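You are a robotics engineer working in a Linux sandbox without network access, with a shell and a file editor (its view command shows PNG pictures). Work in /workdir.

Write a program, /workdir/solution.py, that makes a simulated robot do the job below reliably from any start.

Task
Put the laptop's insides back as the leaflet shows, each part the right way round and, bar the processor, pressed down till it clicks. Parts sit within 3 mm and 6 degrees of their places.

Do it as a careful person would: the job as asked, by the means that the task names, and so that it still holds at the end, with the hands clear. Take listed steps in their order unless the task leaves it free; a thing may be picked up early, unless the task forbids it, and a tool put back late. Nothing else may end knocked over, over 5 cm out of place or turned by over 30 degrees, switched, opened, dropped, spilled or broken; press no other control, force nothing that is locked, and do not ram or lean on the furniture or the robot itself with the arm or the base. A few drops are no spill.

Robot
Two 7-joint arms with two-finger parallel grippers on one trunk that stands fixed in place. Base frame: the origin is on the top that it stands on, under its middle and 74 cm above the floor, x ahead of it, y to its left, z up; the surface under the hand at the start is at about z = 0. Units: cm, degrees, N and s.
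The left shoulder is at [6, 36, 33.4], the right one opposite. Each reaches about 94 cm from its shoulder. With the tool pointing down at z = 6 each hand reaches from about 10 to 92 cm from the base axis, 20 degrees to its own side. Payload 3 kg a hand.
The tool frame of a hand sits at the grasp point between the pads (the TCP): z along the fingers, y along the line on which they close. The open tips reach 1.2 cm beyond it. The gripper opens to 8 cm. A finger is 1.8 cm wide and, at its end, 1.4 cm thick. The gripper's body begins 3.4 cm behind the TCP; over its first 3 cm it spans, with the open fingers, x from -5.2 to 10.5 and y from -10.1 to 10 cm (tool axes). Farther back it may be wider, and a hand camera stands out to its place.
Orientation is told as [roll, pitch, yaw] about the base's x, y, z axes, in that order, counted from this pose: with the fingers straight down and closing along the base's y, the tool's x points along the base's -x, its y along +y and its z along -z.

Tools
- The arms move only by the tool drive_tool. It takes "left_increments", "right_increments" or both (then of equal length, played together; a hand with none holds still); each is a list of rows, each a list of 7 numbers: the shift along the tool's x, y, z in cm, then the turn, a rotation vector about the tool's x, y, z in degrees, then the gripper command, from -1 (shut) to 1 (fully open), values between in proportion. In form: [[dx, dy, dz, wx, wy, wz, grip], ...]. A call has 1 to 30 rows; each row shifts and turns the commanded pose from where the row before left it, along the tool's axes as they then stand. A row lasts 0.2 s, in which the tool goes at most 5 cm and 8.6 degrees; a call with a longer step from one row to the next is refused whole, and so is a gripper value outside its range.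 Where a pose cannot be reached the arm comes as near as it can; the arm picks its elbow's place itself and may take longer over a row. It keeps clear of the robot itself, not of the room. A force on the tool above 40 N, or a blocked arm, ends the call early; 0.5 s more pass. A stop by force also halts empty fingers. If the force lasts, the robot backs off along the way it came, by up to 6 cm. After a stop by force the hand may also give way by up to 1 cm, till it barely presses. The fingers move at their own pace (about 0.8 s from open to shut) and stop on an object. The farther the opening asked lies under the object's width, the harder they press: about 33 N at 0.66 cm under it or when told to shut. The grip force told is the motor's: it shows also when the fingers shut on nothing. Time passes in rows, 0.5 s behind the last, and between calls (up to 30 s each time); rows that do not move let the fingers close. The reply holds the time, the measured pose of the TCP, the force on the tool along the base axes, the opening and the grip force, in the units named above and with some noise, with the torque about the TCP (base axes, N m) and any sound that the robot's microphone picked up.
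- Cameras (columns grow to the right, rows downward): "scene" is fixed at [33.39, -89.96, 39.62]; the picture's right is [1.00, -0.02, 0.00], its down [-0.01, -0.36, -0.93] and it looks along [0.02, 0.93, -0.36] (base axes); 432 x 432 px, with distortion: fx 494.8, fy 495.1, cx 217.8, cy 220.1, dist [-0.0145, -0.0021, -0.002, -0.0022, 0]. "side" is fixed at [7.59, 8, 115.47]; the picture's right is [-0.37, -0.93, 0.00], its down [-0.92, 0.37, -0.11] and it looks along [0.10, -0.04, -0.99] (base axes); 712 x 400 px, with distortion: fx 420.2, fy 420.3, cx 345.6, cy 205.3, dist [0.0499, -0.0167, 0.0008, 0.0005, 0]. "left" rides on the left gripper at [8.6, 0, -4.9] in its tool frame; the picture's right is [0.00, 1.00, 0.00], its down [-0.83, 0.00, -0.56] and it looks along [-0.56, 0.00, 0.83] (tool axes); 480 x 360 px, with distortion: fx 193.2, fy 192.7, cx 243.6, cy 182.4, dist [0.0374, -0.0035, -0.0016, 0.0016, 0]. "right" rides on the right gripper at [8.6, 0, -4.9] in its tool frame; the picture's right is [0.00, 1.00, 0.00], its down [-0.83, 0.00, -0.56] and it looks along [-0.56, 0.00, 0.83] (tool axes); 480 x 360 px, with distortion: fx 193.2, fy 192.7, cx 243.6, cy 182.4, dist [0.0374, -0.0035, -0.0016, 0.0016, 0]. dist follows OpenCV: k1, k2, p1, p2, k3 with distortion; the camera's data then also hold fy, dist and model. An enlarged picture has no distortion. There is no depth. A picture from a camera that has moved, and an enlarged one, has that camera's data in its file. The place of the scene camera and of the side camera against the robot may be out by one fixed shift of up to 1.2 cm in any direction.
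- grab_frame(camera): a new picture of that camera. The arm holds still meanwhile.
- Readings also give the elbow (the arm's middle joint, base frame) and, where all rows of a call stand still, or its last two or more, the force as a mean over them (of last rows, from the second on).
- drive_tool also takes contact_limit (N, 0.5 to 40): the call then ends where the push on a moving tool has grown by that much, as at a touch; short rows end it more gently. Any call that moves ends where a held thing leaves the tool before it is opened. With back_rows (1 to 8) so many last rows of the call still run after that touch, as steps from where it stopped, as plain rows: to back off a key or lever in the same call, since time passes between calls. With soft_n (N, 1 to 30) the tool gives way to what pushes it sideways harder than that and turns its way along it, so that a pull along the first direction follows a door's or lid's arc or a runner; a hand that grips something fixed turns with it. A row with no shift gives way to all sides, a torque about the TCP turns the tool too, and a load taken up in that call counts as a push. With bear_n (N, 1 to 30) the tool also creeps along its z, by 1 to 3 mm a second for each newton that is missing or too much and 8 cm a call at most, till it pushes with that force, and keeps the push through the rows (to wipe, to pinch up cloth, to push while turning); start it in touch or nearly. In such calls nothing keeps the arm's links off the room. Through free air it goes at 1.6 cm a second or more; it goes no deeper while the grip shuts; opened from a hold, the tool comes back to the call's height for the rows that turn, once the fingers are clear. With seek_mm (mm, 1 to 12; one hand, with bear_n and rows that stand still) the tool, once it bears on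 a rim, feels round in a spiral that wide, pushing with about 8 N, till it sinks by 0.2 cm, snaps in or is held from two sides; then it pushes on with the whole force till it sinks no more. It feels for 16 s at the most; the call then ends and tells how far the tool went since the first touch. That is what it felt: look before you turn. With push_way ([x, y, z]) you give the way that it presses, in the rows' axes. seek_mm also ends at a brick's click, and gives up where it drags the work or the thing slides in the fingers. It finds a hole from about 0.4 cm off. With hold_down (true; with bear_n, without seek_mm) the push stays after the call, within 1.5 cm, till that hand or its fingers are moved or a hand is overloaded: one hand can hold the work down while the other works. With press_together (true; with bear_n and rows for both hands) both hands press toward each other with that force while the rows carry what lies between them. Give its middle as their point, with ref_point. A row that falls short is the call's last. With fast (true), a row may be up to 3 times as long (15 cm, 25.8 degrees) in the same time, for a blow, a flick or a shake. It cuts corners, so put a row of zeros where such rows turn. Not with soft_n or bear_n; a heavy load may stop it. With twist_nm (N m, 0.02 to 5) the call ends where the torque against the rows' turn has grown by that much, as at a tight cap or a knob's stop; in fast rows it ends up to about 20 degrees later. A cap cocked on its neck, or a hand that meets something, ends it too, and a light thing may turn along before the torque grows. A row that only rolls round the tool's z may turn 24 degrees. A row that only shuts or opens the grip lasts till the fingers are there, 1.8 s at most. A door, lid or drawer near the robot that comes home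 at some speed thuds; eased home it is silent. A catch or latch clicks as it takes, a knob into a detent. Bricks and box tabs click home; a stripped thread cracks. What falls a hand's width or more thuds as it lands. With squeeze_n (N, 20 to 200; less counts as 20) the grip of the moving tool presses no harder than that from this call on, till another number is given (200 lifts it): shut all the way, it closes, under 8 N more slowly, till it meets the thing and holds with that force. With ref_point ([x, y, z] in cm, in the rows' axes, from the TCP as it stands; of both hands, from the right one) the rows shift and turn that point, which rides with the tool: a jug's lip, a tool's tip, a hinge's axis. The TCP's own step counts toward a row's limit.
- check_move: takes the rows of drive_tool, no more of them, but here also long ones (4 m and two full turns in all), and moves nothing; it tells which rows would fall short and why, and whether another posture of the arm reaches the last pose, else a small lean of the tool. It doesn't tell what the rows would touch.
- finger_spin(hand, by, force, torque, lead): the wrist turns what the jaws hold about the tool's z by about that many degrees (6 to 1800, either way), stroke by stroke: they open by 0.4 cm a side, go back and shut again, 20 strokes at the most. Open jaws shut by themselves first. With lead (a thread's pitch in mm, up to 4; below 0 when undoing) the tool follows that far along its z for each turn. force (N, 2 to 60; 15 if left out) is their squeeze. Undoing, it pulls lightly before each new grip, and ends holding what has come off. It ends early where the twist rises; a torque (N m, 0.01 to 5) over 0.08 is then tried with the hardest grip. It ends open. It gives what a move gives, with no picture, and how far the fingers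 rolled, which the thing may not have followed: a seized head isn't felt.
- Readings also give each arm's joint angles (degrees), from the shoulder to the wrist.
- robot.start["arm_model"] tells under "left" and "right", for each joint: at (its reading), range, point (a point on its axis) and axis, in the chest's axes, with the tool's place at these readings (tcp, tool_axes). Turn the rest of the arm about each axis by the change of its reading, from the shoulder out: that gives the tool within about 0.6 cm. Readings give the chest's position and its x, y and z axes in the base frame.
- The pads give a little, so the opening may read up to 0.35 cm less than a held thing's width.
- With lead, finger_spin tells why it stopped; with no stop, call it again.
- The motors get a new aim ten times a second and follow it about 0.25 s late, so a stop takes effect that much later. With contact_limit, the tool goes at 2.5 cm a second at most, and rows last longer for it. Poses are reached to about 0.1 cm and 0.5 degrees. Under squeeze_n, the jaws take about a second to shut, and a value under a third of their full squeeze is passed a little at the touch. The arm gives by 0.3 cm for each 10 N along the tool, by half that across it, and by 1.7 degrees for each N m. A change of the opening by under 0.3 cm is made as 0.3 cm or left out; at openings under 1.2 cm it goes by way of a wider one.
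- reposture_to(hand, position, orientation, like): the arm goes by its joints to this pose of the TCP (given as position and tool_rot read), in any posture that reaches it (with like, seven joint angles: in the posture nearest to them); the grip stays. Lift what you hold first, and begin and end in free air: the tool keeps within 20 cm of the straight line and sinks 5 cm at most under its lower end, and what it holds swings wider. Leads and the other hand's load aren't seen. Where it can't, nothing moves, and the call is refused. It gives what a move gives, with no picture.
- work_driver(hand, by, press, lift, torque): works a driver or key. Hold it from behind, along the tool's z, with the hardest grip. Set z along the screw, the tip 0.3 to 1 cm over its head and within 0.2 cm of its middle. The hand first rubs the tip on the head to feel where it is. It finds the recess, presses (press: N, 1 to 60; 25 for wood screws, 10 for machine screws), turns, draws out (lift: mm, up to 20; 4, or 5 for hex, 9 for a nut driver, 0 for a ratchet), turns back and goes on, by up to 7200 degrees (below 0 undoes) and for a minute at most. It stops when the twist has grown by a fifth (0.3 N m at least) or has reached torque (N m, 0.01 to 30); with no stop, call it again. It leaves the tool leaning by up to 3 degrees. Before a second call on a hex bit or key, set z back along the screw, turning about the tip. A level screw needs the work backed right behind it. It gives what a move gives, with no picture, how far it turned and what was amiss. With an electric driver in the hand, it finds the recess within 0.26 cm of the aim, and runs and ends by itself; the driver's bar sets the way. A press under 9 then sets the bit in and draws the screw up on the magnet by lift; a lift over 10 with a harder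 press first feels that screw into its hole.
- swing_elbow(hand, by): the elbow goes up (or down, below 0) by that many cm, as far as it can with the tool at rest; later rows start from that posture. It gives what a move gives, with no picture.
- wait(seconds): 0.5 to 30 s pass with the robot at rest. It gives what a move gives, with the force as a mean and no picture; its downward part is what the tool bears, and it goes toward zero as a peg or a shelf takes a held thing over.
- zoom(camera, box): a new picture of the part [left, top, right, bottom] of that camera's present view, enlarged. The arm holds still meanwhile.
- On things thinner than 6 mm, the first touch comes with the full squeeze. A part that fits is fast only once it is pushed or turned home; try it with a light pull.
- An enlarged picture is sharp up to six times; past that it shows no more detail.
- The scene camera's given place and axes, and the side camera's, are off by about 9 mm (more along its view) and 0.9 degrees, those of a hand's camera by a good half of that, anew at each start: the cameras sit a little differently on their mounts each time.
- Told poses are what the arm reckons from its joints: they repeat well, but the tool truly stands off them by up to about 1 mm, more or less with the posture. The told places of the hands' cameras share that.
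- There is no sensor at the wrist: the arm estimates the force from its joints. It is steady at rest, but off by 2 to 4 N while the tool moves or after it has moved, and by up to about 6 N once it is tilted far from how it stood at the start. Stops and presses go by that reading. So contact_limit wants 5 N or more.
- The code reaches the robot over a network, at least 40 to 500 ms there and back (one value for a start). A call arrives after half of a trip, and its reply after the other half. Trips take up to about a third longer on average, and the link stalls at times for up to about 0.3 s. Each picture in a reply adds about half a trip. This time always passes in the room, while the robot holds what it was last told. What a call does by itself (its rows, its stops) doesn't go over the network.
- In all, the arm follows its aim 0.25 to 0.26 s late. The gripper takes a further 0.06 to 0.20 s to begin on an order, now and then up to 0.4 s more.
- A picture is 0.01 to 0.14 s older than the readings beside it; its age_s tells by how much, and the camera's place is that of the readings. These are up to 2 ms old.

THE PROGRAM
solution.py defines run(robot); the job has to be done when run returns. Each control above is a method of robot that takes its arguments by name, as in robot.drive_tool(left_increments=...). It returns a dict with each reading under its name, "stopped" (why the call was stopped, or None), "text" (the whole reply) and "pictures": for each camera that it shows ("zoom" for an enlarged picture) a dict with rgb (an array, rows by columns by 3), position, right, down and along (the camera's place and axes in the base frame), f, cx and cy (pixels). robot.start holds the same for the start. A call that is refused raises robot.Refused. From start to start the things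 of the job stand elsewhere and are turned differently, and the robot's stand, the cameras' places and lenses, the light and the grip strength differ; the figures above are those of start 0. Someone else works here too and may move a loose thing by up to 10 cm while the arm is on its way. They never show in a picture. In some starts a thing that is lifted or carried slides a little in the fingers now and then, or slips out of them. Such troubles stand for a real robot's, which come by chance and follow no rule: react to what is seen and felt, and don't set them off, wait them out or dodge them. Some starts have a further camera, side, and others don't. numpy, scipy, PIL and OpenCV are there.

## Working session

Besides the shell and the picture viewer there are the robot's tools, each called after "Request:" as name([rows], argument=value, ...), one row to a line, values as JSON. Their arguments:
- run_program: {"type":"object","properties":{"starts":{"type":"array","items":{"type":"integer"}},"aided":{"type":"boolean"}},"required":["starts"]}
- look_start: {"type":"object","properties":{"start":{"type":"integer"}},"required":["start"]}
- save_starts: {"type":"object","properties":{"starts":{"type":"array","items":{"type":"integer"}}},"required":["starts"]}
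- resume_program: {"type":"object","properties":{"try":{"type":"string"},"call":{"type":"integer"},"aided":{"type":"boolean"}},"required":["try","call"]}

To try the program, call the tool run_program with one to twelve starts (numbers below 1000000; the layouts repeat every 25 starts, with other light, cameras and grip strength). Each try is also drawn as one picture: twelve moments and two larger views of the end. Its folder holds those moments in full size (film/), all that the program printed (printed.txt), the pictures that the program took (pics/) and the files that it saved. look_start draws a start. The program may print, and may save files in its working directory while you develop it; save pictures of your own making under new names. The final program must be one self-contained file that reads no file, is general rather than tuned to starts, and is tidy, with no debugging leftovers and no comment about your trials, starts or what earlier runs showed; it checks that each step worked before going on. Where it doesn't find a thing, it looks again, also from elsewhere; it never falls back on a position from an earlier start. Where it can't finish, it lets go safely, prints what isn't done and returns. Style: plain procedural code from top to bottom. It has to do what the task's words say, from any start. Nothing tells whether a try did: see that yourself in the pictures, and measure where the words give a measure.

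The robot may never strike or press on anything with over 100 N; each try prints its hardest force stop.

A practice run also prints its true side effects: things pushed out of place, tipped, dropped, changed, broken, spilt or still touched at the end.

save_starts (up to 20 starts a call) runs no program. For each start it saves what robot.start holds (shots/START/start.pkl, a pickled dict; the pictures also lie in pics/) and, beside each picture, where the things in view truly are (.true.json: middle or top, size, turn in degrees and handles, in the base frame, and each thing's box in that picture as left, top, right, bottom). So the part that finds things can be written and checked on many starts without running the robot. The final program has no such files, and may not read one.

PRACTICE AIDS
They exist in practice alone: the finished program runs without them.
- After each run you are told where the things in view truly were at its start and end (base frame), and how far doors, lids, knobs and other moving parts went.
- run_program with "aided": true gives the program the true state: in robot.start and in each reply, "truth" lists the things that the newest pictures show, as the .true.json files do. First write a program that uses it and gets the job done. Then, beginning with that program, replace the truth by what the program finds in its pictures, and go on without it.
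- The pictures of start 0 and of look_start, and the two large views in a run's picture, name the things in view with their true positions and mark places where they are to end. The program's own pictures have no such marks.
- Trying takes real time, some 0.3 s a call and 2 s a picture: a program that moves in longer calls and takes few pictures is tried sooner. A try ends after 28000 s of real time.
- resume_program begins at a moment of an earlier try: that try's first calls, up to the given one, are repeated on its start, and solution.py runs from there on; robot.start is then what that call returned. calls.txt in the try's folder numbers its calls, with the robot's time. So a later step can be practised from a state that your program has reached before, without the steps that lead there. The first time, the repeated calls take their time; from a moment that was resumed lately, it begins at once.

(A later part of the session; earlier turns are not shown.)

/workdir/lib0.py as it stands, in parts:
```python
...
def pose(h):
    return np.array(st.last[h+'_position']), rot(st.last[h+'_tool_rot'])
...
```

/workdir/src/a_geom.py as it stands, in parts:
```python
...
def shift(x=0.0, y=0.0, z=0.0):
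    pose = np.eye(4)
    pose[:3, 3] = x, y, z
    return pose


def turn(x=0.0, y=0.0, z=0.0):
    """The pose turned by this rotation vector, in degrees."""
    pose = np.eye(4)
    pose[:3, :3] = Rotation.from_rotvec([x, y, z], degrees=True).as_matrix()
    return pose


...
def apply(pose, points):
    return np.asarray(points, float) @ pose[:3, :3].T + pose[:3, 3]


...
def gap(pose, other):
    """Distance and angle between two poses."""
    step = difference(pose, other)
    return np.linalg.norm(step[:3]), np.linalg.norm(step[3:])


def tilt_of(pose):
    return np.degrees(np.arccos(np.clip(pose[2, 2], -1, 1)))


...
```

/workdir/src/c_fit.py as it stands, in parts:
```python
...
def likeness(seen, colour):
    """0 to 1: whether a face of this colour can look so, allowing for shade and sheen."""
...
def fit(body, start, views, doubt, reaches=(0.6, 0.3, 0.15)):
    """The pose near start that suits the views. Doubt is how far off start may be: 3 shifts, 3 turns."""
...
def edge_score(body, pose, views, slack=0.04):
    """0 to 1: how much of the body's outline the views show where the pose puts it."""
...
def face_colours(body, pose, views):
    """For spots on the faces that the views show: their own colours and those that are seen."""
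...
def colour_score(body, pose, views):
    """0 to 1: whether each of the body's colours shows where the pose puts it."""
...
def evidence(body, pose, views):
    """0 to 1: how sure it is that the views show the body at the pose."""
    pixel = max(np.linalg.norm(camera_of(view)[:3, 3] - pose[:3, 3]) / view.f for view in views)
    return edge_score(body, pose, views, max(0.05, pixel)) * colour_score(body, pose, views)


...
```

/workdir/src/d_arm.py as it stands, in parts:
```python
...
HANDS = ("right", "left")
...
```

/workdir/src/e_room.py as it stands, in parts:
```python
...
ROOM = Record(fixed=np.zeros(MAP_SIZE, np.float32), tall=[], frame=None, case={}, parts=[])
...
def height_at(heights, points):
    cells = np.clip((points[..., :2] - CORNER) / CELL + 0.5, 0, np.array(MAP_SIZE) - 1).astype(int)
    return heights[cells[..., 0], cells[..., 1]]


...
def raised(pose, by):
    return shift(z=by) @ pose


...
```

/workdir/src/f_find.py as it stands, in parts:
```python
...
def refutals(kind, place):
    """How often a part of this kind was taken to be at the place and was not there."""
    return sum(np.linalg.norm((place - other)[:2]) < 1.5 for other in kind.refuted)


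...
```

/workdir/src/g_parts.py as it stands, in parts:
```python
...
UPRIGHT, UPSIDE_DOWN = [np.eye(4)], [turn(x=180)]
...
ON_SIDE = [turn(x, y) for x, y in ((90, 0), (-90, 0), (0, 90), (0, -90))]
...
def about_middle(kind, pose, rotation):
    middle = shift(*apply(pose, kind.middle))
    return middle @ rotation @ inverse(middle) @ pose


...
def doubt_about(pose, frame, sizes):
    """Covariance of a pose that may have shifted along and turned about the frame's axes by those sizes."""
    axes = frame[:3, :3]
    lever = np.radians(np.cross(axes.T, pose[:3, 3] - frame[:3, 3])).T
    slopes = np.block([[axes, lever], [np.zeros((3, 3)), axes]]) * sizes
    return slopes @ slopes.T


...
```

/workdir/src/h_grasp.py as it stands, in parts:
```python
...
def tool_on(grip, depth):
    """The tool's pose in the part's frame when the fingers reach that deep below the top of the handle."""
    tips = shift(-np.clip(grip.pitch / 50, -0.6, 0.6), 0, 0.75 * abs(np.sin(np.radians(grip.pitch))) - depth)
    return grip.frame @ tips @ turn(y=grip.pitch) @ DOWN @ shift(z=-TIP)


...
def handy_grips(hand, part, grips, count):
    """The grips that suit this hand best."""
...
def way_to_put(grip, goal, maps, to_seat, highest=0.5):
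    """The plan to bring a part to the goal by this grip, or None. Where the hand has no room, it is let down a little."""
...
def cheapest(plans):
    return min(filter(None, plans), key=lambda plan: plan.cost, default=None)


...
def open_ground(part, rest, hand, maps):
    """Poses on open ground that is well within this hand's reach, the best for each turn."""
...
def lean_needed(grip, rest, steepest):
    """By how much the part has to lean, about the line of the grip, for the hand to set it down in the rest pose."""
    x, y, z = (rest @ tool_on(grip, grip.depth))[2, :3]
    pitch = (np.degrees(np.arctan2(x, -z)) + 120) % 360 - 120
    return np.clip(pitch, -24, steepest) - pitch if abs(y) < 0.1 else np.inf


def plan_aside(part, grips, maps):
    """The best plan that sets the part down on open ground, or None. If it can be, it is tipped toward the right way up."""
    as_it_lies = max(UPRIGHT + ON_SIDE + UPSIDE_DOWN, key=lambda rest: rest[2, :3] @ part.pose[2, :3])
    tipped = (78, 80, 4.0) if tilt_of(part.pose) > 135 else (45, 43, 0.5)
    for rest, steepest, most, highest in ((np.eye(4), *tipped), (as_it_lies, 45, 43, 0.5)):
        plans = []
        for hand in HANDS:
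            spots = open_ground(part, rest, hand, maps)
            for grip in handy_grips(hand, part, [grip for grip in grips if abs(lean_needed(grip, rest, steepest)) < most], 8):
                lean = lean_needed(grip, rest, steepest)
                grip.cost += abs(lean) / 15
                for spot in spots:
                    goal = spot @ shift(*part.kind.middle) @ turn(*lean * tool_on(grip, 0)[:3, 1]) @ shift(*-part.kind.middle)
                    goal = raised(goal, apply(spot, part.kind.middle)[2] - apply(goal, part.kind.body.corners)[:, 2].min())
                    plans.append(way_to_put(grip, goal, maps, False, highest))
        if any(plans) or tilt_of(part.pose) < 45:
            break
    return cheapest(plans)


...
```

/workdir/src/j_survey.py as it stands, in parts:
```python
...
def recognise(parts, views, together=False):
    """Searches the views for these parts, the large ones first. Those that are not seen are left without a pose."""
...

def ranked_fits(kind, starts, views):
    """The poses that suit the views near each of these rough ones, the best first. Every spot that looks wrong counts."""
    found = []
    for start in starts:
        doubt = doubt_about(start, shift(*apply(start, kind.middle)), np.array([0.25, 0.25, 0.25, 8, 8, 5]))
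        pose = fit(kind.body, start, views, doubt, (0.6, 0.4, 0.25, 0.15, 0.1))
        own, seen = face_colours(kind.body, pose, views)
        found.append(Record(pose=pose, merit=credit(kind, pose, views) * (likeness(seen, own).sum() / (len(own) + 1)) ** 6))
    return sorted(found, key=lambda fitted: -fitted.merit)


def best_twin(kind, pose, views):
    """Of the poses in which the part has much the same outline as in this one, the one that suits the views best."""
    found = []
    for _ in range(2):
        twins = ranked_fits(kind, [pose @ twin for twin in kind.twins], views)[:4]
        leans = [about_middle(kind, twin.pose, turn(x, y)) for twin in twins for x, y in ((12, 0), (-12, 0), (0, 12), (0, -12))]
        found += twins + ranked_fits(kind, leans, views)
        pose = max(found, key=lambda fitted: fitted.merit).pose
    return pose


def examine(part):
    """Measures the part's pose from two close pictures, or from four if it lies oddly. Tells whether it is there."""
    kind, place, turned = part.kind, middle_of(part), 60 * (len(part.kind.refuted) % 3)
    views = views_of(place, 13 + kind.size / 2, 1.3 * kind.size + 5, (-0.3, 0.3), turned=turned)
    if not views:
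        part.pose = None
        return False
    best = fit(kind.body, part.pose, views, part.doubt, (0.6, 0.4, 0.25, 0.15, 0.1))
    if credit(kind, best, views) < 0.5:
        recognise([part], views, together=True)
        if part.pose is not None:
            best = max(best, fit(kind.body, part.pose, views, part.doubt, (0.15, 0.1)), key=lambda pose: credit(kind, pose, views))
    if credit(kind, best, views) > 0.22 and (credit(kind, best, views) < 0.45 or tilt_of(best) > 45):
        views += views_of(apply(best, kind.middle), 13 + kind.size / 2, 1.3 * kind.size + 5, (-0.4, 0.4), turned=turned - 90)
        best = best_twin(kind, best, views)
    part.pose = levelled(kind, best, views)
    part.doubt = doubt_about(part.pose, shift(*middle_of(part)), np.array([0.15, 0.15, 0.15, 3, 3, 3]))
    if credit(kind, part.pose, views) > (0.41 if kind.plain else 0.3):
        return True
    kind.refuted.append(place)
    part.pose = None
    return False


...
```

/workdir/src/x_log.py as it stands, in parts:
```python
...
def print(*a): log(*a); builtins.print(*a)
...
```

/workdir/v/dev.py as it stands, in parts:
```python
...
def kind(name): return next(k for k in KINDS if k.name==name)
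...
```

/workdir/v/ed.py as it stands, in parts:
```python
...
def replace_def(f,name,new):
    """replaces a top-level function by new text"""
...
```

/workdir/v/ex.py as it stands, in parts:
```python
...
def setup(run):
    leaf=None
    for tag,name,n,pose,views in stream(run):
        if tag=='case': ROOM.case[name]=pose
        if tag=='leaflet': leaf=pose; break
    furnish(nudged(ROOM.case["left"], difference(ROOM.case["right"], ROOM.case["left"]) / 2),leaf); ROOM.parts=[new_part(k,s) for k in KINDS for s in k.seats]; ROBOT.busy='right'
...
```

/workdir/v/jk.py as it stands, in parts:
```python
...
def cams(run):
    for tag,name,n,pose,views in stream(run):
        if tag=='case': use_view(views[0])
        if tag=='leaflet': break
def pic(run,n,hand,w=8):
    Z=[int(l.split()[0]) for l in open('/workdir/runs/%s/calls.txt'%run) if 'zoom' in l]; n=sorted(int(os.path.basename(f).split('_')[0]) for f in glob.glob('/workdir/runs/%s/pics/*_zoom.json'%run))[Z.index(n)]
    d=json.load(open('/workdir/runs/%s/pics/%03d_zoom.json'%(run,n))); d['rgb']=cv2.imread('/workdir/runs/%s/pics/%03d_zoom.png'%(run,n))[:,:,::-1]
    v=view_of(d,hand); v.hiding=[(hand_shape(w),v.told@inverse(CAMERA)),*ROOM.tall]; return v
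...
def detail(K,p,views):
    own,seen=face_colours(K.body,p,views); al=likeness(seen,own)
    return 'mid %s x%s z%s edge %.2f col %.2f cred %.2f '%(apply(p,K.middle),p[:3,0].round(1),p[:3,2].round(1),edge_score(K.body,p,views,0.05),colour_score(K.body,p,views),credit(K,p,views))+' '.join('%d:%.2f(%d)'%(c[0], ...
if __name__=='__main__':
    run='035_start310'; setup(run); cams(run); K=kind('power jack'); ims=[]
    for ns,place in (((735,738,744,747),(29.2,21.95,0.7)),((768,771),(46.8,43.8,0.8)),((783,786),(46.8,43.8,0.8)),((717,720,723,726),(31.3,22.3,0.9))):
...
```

View /tmp/a.png

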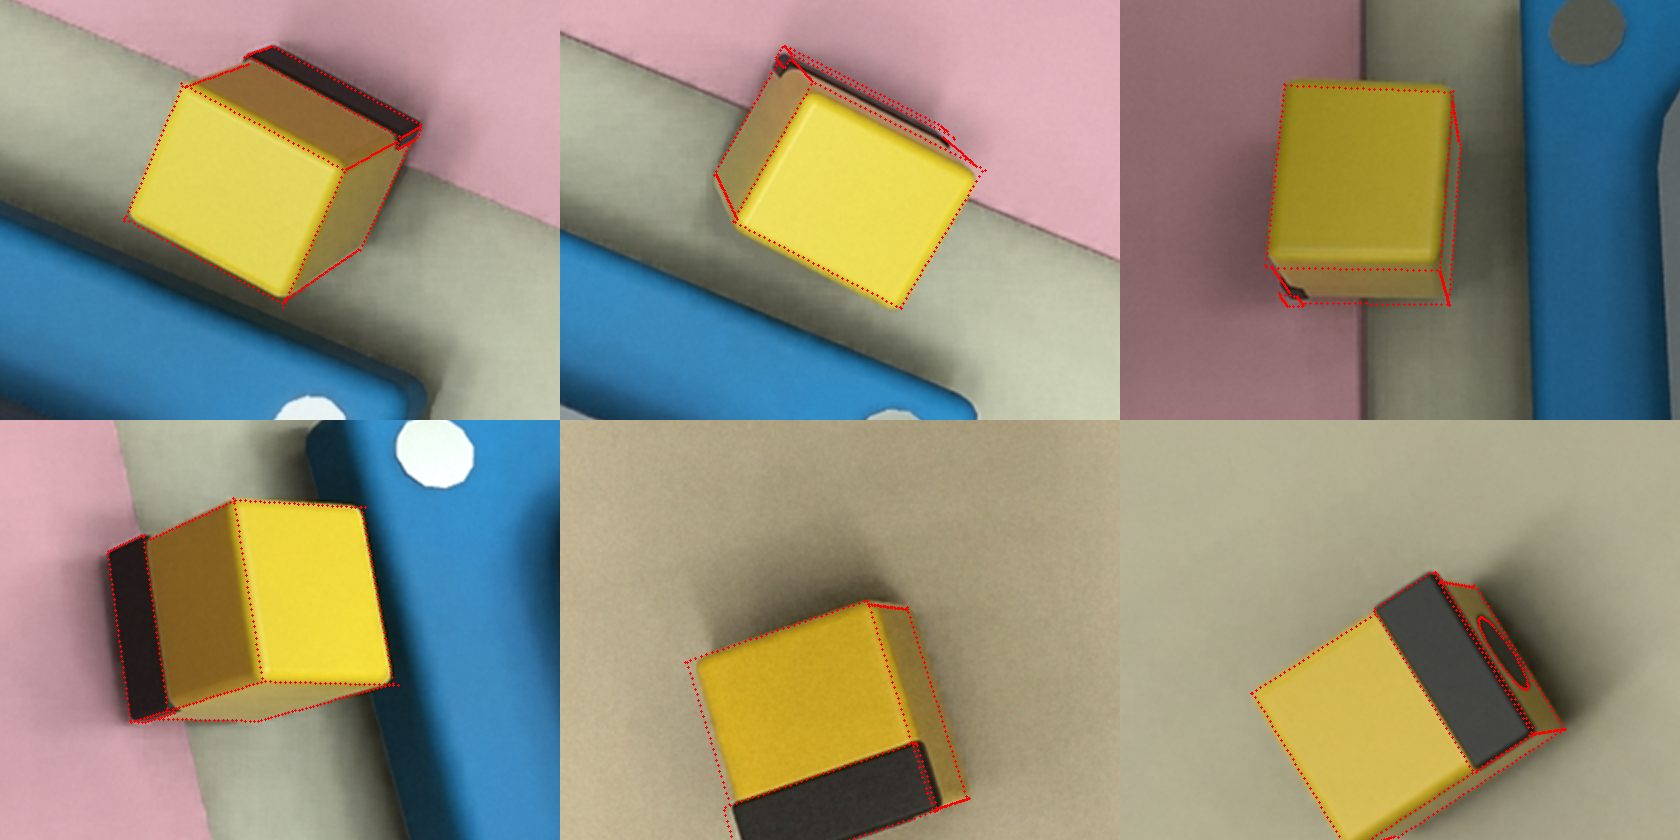

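```bash
cd /workdir; export OMP_NUM_THREADS=1 OPENBLAS_NUM_THREADS=1; grep -n "examine.*power jack" runs/036_start3{01,10}/log.txt runs/035_start310/log.txt | cut -c1-150 | head -40; cat > /tmp/j5.py <<'E'
exec(open('/workdir/v/jk.py').read().split('\nif __na'+'me__')[0])
K=kind('power jack')
S=[('035_start310','left',(735,738,744,747),(29.2,21.95,0.7)),('035_start310','left',(717,720,723,726),(31.3,22.3,0.9)),('035_start310','left',(768,771),(46.8,43.8,0.8)),
('036_start301','right',(552,555,558,561),(46.58,17.39,0.93)),('036_start301','right',(582,585,588,591),(44.3,-40.78,0.81)),('036_start301','right',(733,736,739,742),(45.94,-40.98,0.81)),('036_start301','left',(1132,1135,1138,1141),(46.03,38.36,1.0))]
out=[]
for run,hand,ns,place in S:
    setup(run); cams(run)
    views=[pic(run,n,hand) for n in ns]
    starts=[shift(*place)@turn(z=dy)@turn(*v)@shift(*-K.middle) for v in Rotation.create_group("O").as_rotvec(degrees=True) for dy in (-30,0,30)]
    R=ranked_fits(K,starts,views); R+=ranked_fits(K,[r.pose@t for r in R[:1] for t in K.twins],views); print(run,ns)
    rows=[]
    for r in R:
        own,seen=face_colours(K.body,r.pose,views); al=likeness(seen,own); b=own[:,0]==50
        rows.append((edge_score(K.body,r.pose,views,0.05),colour_score(K.body,r.pose,views),al.sum()/(len(al)+1),al[b].sum()/(len(al)+1),r.pose,r.merit))
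    rows.sort(key=lambda r:-r[0]*r[2]**10); shown=[]
    for e,c,m,bl,p,me in rows:
        if all(gap(p,q)[1]>40 for q in shown) and len(shown)<4:
            shown.append(p); print('   x%s z%s edge %.2f col %.2f spot %.3f black %.3f  old %.3f new %.3f'%(p[:3,0].round(1),p[:3,2].round(1),e,c,m,bl,me,e*m**10))
E
time python3 /tmp/j5.py
```

```text
runs/036_start301/log.txt:162:  examine [561 755s] power jack right True [46.58 17.39  0.93] yaw -96 tilt 101 ev 0.39 
runs/036_start301/log.txt:168:  examine [591 802s] power jack right True [ 44.3  -40.78   0.81] yaw 61 tilt 180 ev 0.50 
runs/036_start301/log.txt:174:  examine [621 848s] power jack right True [ 46.01 -41.11   0.81] yaw -168 tilt 180 ev 0.37 
runs/036_start301/log.txt:179:  examine [651 892s] power jack right True [ 45.95 -41.02   0.81] yaw 90 tilt 180 ev 0.42 
runs/036_start301/log.txt:185:  examine [681 938s] power jack right True [ 45.95 -40.99   0.81] yaw 126 tilt 180 ev 0.38 
runs/036_start301/log.txt:191:  examine [712 992s] power jack right True [ 46.07 -41.09   0.81] yaw 46 tilt 180 ev 0.46 
runs/036_start301/log.txt:197:  examine [742 1041s] power jack right True [ 45.94 -40.98   0.81] yaw 132 tilt 180 ev 0.26 
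runs/036_start301/log.txt:203:  examine [772 1089s] power jack right True [ 46.03 -41.04   0.81] yaw -160 tilt 180 ev 0.47 
runs/036_start301/log.txt:209:  examine [803 1145s] power jack right True [ 46.04 -41.07   0.81] yaw 124 tilt 180 ev 0.40 
runs/036_start301/log.txt:215:  examine [833 1193s] power jack right True [ 46.   -41.06   0.81] yaw -121 tilt 180 ev 0.54 
runs/036_start301/log.txt:220:  examine [863 1240s] power jack right True [ 45.94 -41.12   0.81] yaw 35 tilt 180 ev 0.42 
runs/036_start301/log.txt:226:  examine [894 1297s] power jack right True [ 44.   -41.12   0.81] yaw -169 tilt 180 ev 0.40 
runs/036_start301/log.txt:232:  examine [924 1345s] power jack right True [ 46.02 -41.03   0.81] yaw 57 tilt 180 ev 0.50 
runs/036_start301/log.txt:238:  examine [955 1400s] power jack right True [ 45.98 -41.1    0.81] yaw 44 tilt 180 ev 0.45 
runs/036_start301/log.txt:243:  examine [985 1448s] power jack right True [ 43.96 -41.09   0.81] yaw -61 tilt 180 ev 0.43 
runs/036_start301/log.txt:249:  examine [1015 1495s] power jack right True [ 45.94 -41.06   0.81] yaw 42 tilt 180 ev 0.41 
runs/036_start301/log.txt:255:  examine [1045 1549s] power jack right True [ 45.96 -41.11   0.81] yaw -80 tilt 180 ev 0.41 
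runs/036_start301/log.txt:261:  examine [1077 1610s] power jack right True [ 45.93 -40.99   0.81] yaw -66 tilt 180 ev 0.39 
runs/036_start301/log.txt:267:  examine [1109 1660s] power jack left True [20.05 -2.99  0.61] yaw -109 tilt 180 ev 0.45 
runs/036_start301/log.txt:273:  examine [1141 1722s] power jack left True [46.03 38.36  1.  ] yaw -141 tilt 90 ev 0.37 
runs/036_start310/log.txt:175:  examine [609 784s] power jack left True [31.3  22.27  0.91] yaw 82 tilt 74 ev 0.43 
runs/036_start310/log.txt:180:  examine [621 816s] power jack left False False False 
runs/036_start310/log.txt:185:  examine [639 841s] power jack left True [29.62 22.17  0.8 ] yaw 11 tilt 78 ev 0.32 
runs/036_start310/log.txt:192:  examine [668 895s] power jack right True [ 44.2  -35.96   0.82] yaw 89 tilt 0 ev 0.53 
runs/036_start310/log.txt:198:  examine [693 926s] power jack right True [ 41.98 -10.5    2.08] yaw -90 tilt 0 ev 0.69 [ 0.01  0.04  0.18  0.    0.14 
runs/035_start310/log.txt:229:  examine [726 924s] power jack left True [31.28 22.27  0.86] yaw 81 tilt 74 ev 0.36 
runs/035_start310/log.txt:235:  examine [747 969s] power jack left True [29.28 21.92  0.59] yaw -91 tilt 100 ev 0.40 
runs/035_start310/log.txt:241:  examine [777 1009s] power jack left False False False 
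runs/035_start310/log.txt:245:  examine [792 1027s] power jack left False False False 
runs/035_start310/log.txt:247:  examine [798 1035s] power jack left False False False 
runs/035_start310/log.txt:249:  examine [804 1042s] power jack left False False False 
runs/035_start310/log.txt:258:  examine [869 1116s] power jack right False False False 
runs/035_start310/log.txt:260:  examine [875 1122s] power jack right False False False 
runs/035_start310/log.txt:268:  examine [939 1198s] power jack right False False False 
runs/035_start310/log.txt:276:  examine [1007 1274s] power jack left False False False 
runs/035_start310/log.txt:283:  examine [1063 1333s] power jack right False False False 
runs/035_start310/log.txt:285:  examine [1069 1351s] power jack right False False False 
035_start310 (735, 738, 744, 747)
   x[1.  0.2 0. ] z[-0.2  1.   0.2] edge 0.67 col 0.87 spot 0.977 black 0.050  old 0.428 new 0.532
   x[-0.   0.1 -1. ] z[ 0.1 -1.  -0.1] edge 0.49 col 0.96 spot 0.955 black 0.003  old 0.302 new 0.311
   x[ 1.   0.1 -0. ] z[ 0.1 -1.  -0.2] edge 0.52 col 0.82 spot 0.948 black 0.006  old 0.279 new 0.309
   x[ 0.   0.2 -1. ] z[-0.2  1.   0.2] edge 0.49 col 0.62 spot 0.940 black 0.004  old 0.188 new 0.262
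035_start310 (717, 720, 723, 726)
   x[ 0.1  0.3 -1. ] z[0.1 1.  0.3] edge 0.64 col 0.86 spot 0.971 black 0.009  old 0.367 new 0.474
   x[ 0.   0.3 -1. ] z[-0.1 -1.  -0.3] edge 0.54 col 0.97 spot 0.954 black 0.001  old 0.351 new 0.337
   x[-0.1 -0.1 -1. ] z[ 1.  -0.1 -0.1] edge 0.28 col 0.92 spot 0.925 black 0.002  old 0.125 new 0.130
   x[-1.   0.1 -0. ] z[-0.1 -1.  -0.2] edge 0.36 col 0.53 spot 0.898 black 0.010  old 0.075 new 0.122
035_start310 (768, 771)
   x[-0.   0.1 -1. ] z[ 1.  0. -0.] edge 0.49 col 1.01 spot 0.997 black 0.000  old 0.412 new 0.476
   x[ 0. -1. -0.] z[-0.  0. -1.] edge 0.56 col 0.96 spot 0.982 black 0.003  old 0.344 new 0.466
   x[-0. -0. -1.] z[ 0. -1.  0.] edge 0.50 col 1.00 spot 0.982 black 0.000  old 0.360 new 0.415
   x[-0.  0. -1.] z[-0.  1.  0.] edge 0.49 col 0.36 spot 0.974 black 0.000  old 0.056 new 0.379
036_start301 (552, 555, 558, 561)
   x[ 0.   0.3 -1. ] z[0.1 1.  0.3] edge 0.54 col 0.67 spot 0.945 black 0.015  old 0.228 new 0.307
   x[ 0.   0.3 -1. ] z[-0.1 -1.  -0.3] edge 0.50 col 0.95 spot 0.942 black 0.001  old 0.286 new 0.273
   x[-1.   0.1 -0.1] z[-0.1 -1.  -0.3] edge 0.31 col 0.51 spot 0.901 black 0.005  old 0.060 new 0.111
   x[ 1.  -0.1  0. ] z[-0.1 -1.  -0.2] edge 0.31 col 0.46 spot 0.900 black 0.002  old 0.051 new 0.107
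036_start301 (582, 585, 588, 591)
   x[-0.7 -0.7  0. ] z[-0. -0. -1.] edge 0.52 col 0.99 spot 0.972 black 0.001  old 0.364 new 0.393
   x[0.7 0.7 0. ] z[ 0.  0. -1.] edge 0.52 col 0.98 spot 0.971 black 0.000  old 0.346 new 0.383
   x[-0.  -0.1 -1. ] z[-0.7  0.7 -0.1] edge 0.44 col 1.00 spot 0.985 black 0.000  old 0.321 new 0.378
   x[ 0.  0. -1.] z[ 0.7 -0.7  0. ] edge 0.43 col 1.00 spot 0.986 black 0.000  old 0.327 new 0.375
036_start301 (733, 736, 739, 742)
   x[-1.  0. -0.] z[ 0.  0. -1.] edge 0.55 col 0.98 spot 0.963 black 0.002  old 0.363 new 0.373
   x[ 1. -0.  0.] z[ 0.  0. -1.] edge 0.54 col 0.97 spot 0.960 black 0.000  old 0.331 new 0.361
   x[ 0.1  0.2 -1. ] z[-0.   1.   0.2] edge 0.42 col 0.52 spot 0.970 black 0.000  old 0.079 new 0.310
   x[ 0.1  0.  -1. ] z[-0. -1. -0.] edge 0.40 col 0.99 spot 0.973 black 0.000  old 0.220 new 0.302
036_start301 (1132, 1135, 1138, 1141)
   x[-0. -0.  1.] z[0.8 0.6 0. ] edge 0.57 col 0.85 spot 0.868 black 0.236  old 0.185 new 0.138
   x[0. 0. 1.] z[-0.8 -0.6  0. ] edge 0.38 col 0.69 spot 0.723 black 0.181  old 0.037 new 0.015
   x[0. 0. 1.] z[ 0.9 -0.5 -0. ] edge 0.23 col 0.72 spot 0.745 black 0.200  old 0.024 new 0.012
   x[-0.   0.1  1. ] z[-0.5  0.9 -0. ] edge 0.25 col 0.71 spot 0.720 black 0.183  old 0.023 new 0.009
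real	1m44.648s
user	1m44.178s
sys	0m0.159s
```

```bash
cd /workdir; export OMP_NUM_THREADS=1 OPENBLAS_NUM_THREADS=1; python3 - <<'E'
import sys; sys.path.insert(0,'v'); from ed import *
replace_def('f_find.py','credit','''def odds(kind, pose):
    """0 to 1: whether a part is likely to lie so."""
    place, ground = apply(pose, kind.middle), height_at(ROOM.fixed, apply(pose, kind.points))
    buried = place[2] + 0.1 < np.median(ground * (ground < 1.8))
    return 0.85 ** (tilt_of(pose) > 45) * 0.3 ** buried * 0.9 ** refutals(kind, place)


def credit(kind, pose, views):
    return evidence(kind.body, pose, views) * odds(kind, pose)
''')
replace_def('j_survey.py','ranked_fits','''def ranked_fits(kind, starts, views):
    """The poses that suit the views near each of these rough ones, the best first.

    Every spot that looks wrong counts against a pose, and every mark that shows where it should counts for it.
    """
    found = []
    for start in starts:
        doubt = doubt_about(start, shift(*apply(start, kind.middle)), np.array([0.25, 0.25, 0.25, 8, 8, 5]))
        pose = fit(kind.body, start, views, doubt, (0.6, 0.4, 0.25, 0.15, 0.1))
        own, seen = face_colours(kind.body, pose, views)
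        alike = likeness(seen, own) / (len(own) + 1)
        marks = min(alike[np.any(own != kind.body.colours[0], axis=1)].sum(), 0.04)
        merit = edge_score(kind.body, pose, views, 0.05) * alike.sum() ** 6 * (1 + 5 * marks) * odds(kind, pose)
        found.append(Record(pose=pose, merit=merit))
    return sorted(found, key=lambda fitted: -fitted.merit)
''')
replace_def('j_survey.py','best_twin','''def twin_poses(kind, pose, views):
    """The poses in which the part has much the same outline as in this one; those that suit the views best come first."""
    found = []
    for _ in range(2):
        twins = ranked_fits(kind, [pose @ twin for twin in kind.twins], views)[:4]
        leans = [about_middle(kind, twin.pose, turn(x, y)) for twin in twins for x, y in ((12, 0), (-12, 0), (0, 12), (0, -12))]
        found = sorted(found + twins + ranked_fits(kind, leans, views), key=lambda fitted: -fitted.merit)
        pose = found[0].pose
    return [fitted.pose for fitted in found]
''')
sub('j_survey.py','''    if credit(kind, best, views) > 0.22 and (credit(kind, best, views) < 0.45 or tilt_of(best) > 45):
''','''    rivals = []
    if credit(kind, best, views) > 0.22 and (credit(kind, best, views) < 0.45 or tilt_of(best) > 45):
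''')
sub('j_survey.py','''        best = best_twin(kind, best, views)
''','''        best, *rivals = twin_poses(kind, best, views)
''')
sub('j_survey.py','''    if credit(kind, part.pose, views) > (0.41 if kind.plain else 0.3):
''','''    if any(credit(kind, pose, views) > (0.41 if kind.plain else 0.3) for pose in [part.pose, *rivals[:15]]):
''')
replace_def('h_grasp.py','plan_aside','''def plans_to_rest(part, grips, maps, rest, steepest=45, most=43, highest=0.5):
    """Plans that let the part go on open ground, leaning from the rest pose by no more than the most."""
    plans = []
    for hand in HANDS:
        spots = open_ground(part, rest, hand, maps)
        for grip in handy_grips(hand, part, [grip for grip in grips if abs(lean_needed(grip, rest, steepest)) < most], 8):
            lean = lean_needed(grip, rest, steepest)
            grip.cost += abs(lean) / 15
            for spot in spots:
                goal = spot @ shift(*part.kind.middle) @ turn(*lean * tool_on(grip, 0)[:3, 1]) @ shift(*-part.kind.middle)
                goal = raised(goal, apply(spot, part.kind.middle)[2] - apply(goal, part.kind.body.corners)[:, 2].min())
                plans.append(way_to_put(grip, goal, maps, False, highest))
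    return plans


def plan_aside(part, grips, maps):
    """The best plan that sets the part down on open ground, or None. If it can be, it is tipped toward the right way up."""
    sides = [rest for rest in part.kind.rests if tilt_of(rest) > 45]
    if tilt_of(part.pose) < 135:
        plans = plans_to_rest(part, grips, maps, np.eye(4))
    elif sides:
        plans = [plan for rest in sides for plan in plans_to_rest(part, grips, maps, rest)]
    else:
        plans = plans_to_rest(part, grips, maps, np.eye(4), 78, 80, 4.0)
    if not any(plans) and tilt_of(part.pose) > 45:
        plans = plans_to_rest(part, grips, maps, max(ON_SIDE + UPSIDE_DOWN, key=lambda rest: rest[2, :3] @ part.pose[2, :3]))
    return cheapest(plans)
''')
E
grep -n "best_twin" src/*.py v/*.py
cat > /tmp/j6.py <<'E'
exec(open('/workdir/v/jk.py').read().split('\nif __na'+'me__')[0])
K=kind('power jack')
S=[('035_start310','left',(735,738,744,747)),('035_start310','left',(717,720,723,726)),
('036_start301','right',(552,555,558,561)),('036_start301','right',(582,585,588,591)),('036_start301','right',(733,736,739,742)),('036_start301','left',(1132,1135,1138,1141))]
for run,hand,ns in S:
  setup(run); cams(run); part=[p for p in ROOM.parts if p.kind is K][0]
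  for rep in range(2):
    views=[pic(run,n,hand) for n in ns]
    recognise([part],views[:2],together=True)
    if part.pose is None: print(ns,'none'); continue
    t=time.time(); b=twin_poses(K,part.pose,views); print(ns,'rec %.2f'%credit(K,part.pose,views[:2]),detail(K,b[0],views),'max %.2f %.0fs'%(max(credit(K,p,views) for p in b[:16]),time.time()-t))
E
time python3 /tmp/j6.py
```

```text
(735, 738, 744, 747) rec 0.51 mid [29.44 22.    0.73] x[1.  0.2 0. ] z[-0.2  1.   0.2] edge 0.67 col 0.88 cred 0.50 50:0.73(165) 195:0.99(1950) max 0.51 10s
(735, 738, 744, 747) rec 0.50 mid [29.44 22.    0.73] x[ 1.   0.2 -0. ] z[-0.2  1.   0.2] edge 0.67 col 0.89 cred 0.50 50:0.72(141) 195:0.99(1964) max 0.50 10s
(717, 720, 723, 726) rec 0.42 mid [31.3  22.28  0.91] x[ 0.   0.3 -1. ] z[0.1 1.  0.3] edge 0.63 col 0.76 cred 0.42 50:0.53(48) 195:0.98(2344) max 0.47 9s
(717, 720, 723, 726) rec 0.42 mid [31.28 22.27  0.88] x[ 0.1  0.3 -1. ] z[0.1 1.  0.3] edge 0.64 col 0.72 cred 0.48 50:0.40(41) 195:0.98(2351) max 0.50 10s
(552, 555, 558, 561) rec 0.43 mid [46.58 17.46  0.95] x[ 0.   0.3 -1. ] z[0.1 1.  0.3] edge 0.54 col 0.70 cred 0.30 50:0.46(60) 195:0.95(2340) max 0.42 11s
(552, 555, 558, 561) rec 0.44 mid [46.58 17.46  0.95] x[ 0.   0.3 -1. ] z[0.1 1.  0.3] edge 0.54 col 0.70 cred 0.34 50:0.47(63) 195:0.96(2335) max 0.42 11s
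(582, 585, 588, 591) rec 0.35 mid [ 44.29 -40.78   0.73] x[ 0.7  0.7 -0.1] z[-0.1 -0.1 -1. ] edge 0.53 col 0.98 cred 0.44 50:0.00(7) 195:0.97(2392) max 0.46 11s
(582, 585, 588, 591) rec 0.45 mid [ 44.3  -40.76   0.7 ] x[ 0.7  0.7 -0. ] z[-0. -0. -1.] edge 0.55 col 0.98 cred 0.46 50:0.00(11) 195:0.97(2385) max 0.46 11s
(733, 736, 739, 742) rec 0.50 mid [ 45.95 -40.97   0.76] x[-1.  0. -0.] z[ 0.  0. -1.] edge 0.55 col 0.98 cred 0.46 50:0.25(14) 195:0.97(2384) max 0.46 10s
(733, 736, 739, 742) rec 0.50 mid [ 45.95 -40.97   0.77] x[-1.  0. -0.] z[ 0.  0. -1.] edge 0.55 col 0.98 cred 0.46 50:0.26(23) 195:0.97(2373) max 0.46 10s
(1132, 1135, 1138, 1141) rec 0.52 mid [46.05 38.35  0.86] x[-0. -0.  1.] z[0.8 0.6 0. ] edge 0.57 col 0.86 cred 0.41 50:0.77(769) 195:0.89(1627) max 0.42 11s
(1132, 1135, 1138, 1141) rec 0.18 mid [46.05 38.35  0.86] x[-0. -0.  1.] z[0.8 0.6 0. ] edge 0.57 col 0.86 cred 0.41 50:0.81(728) 195:0.89(1670) max 0.42 11s
real	2m27.979s
user	2m26.964s
sys	0m0.545s
```

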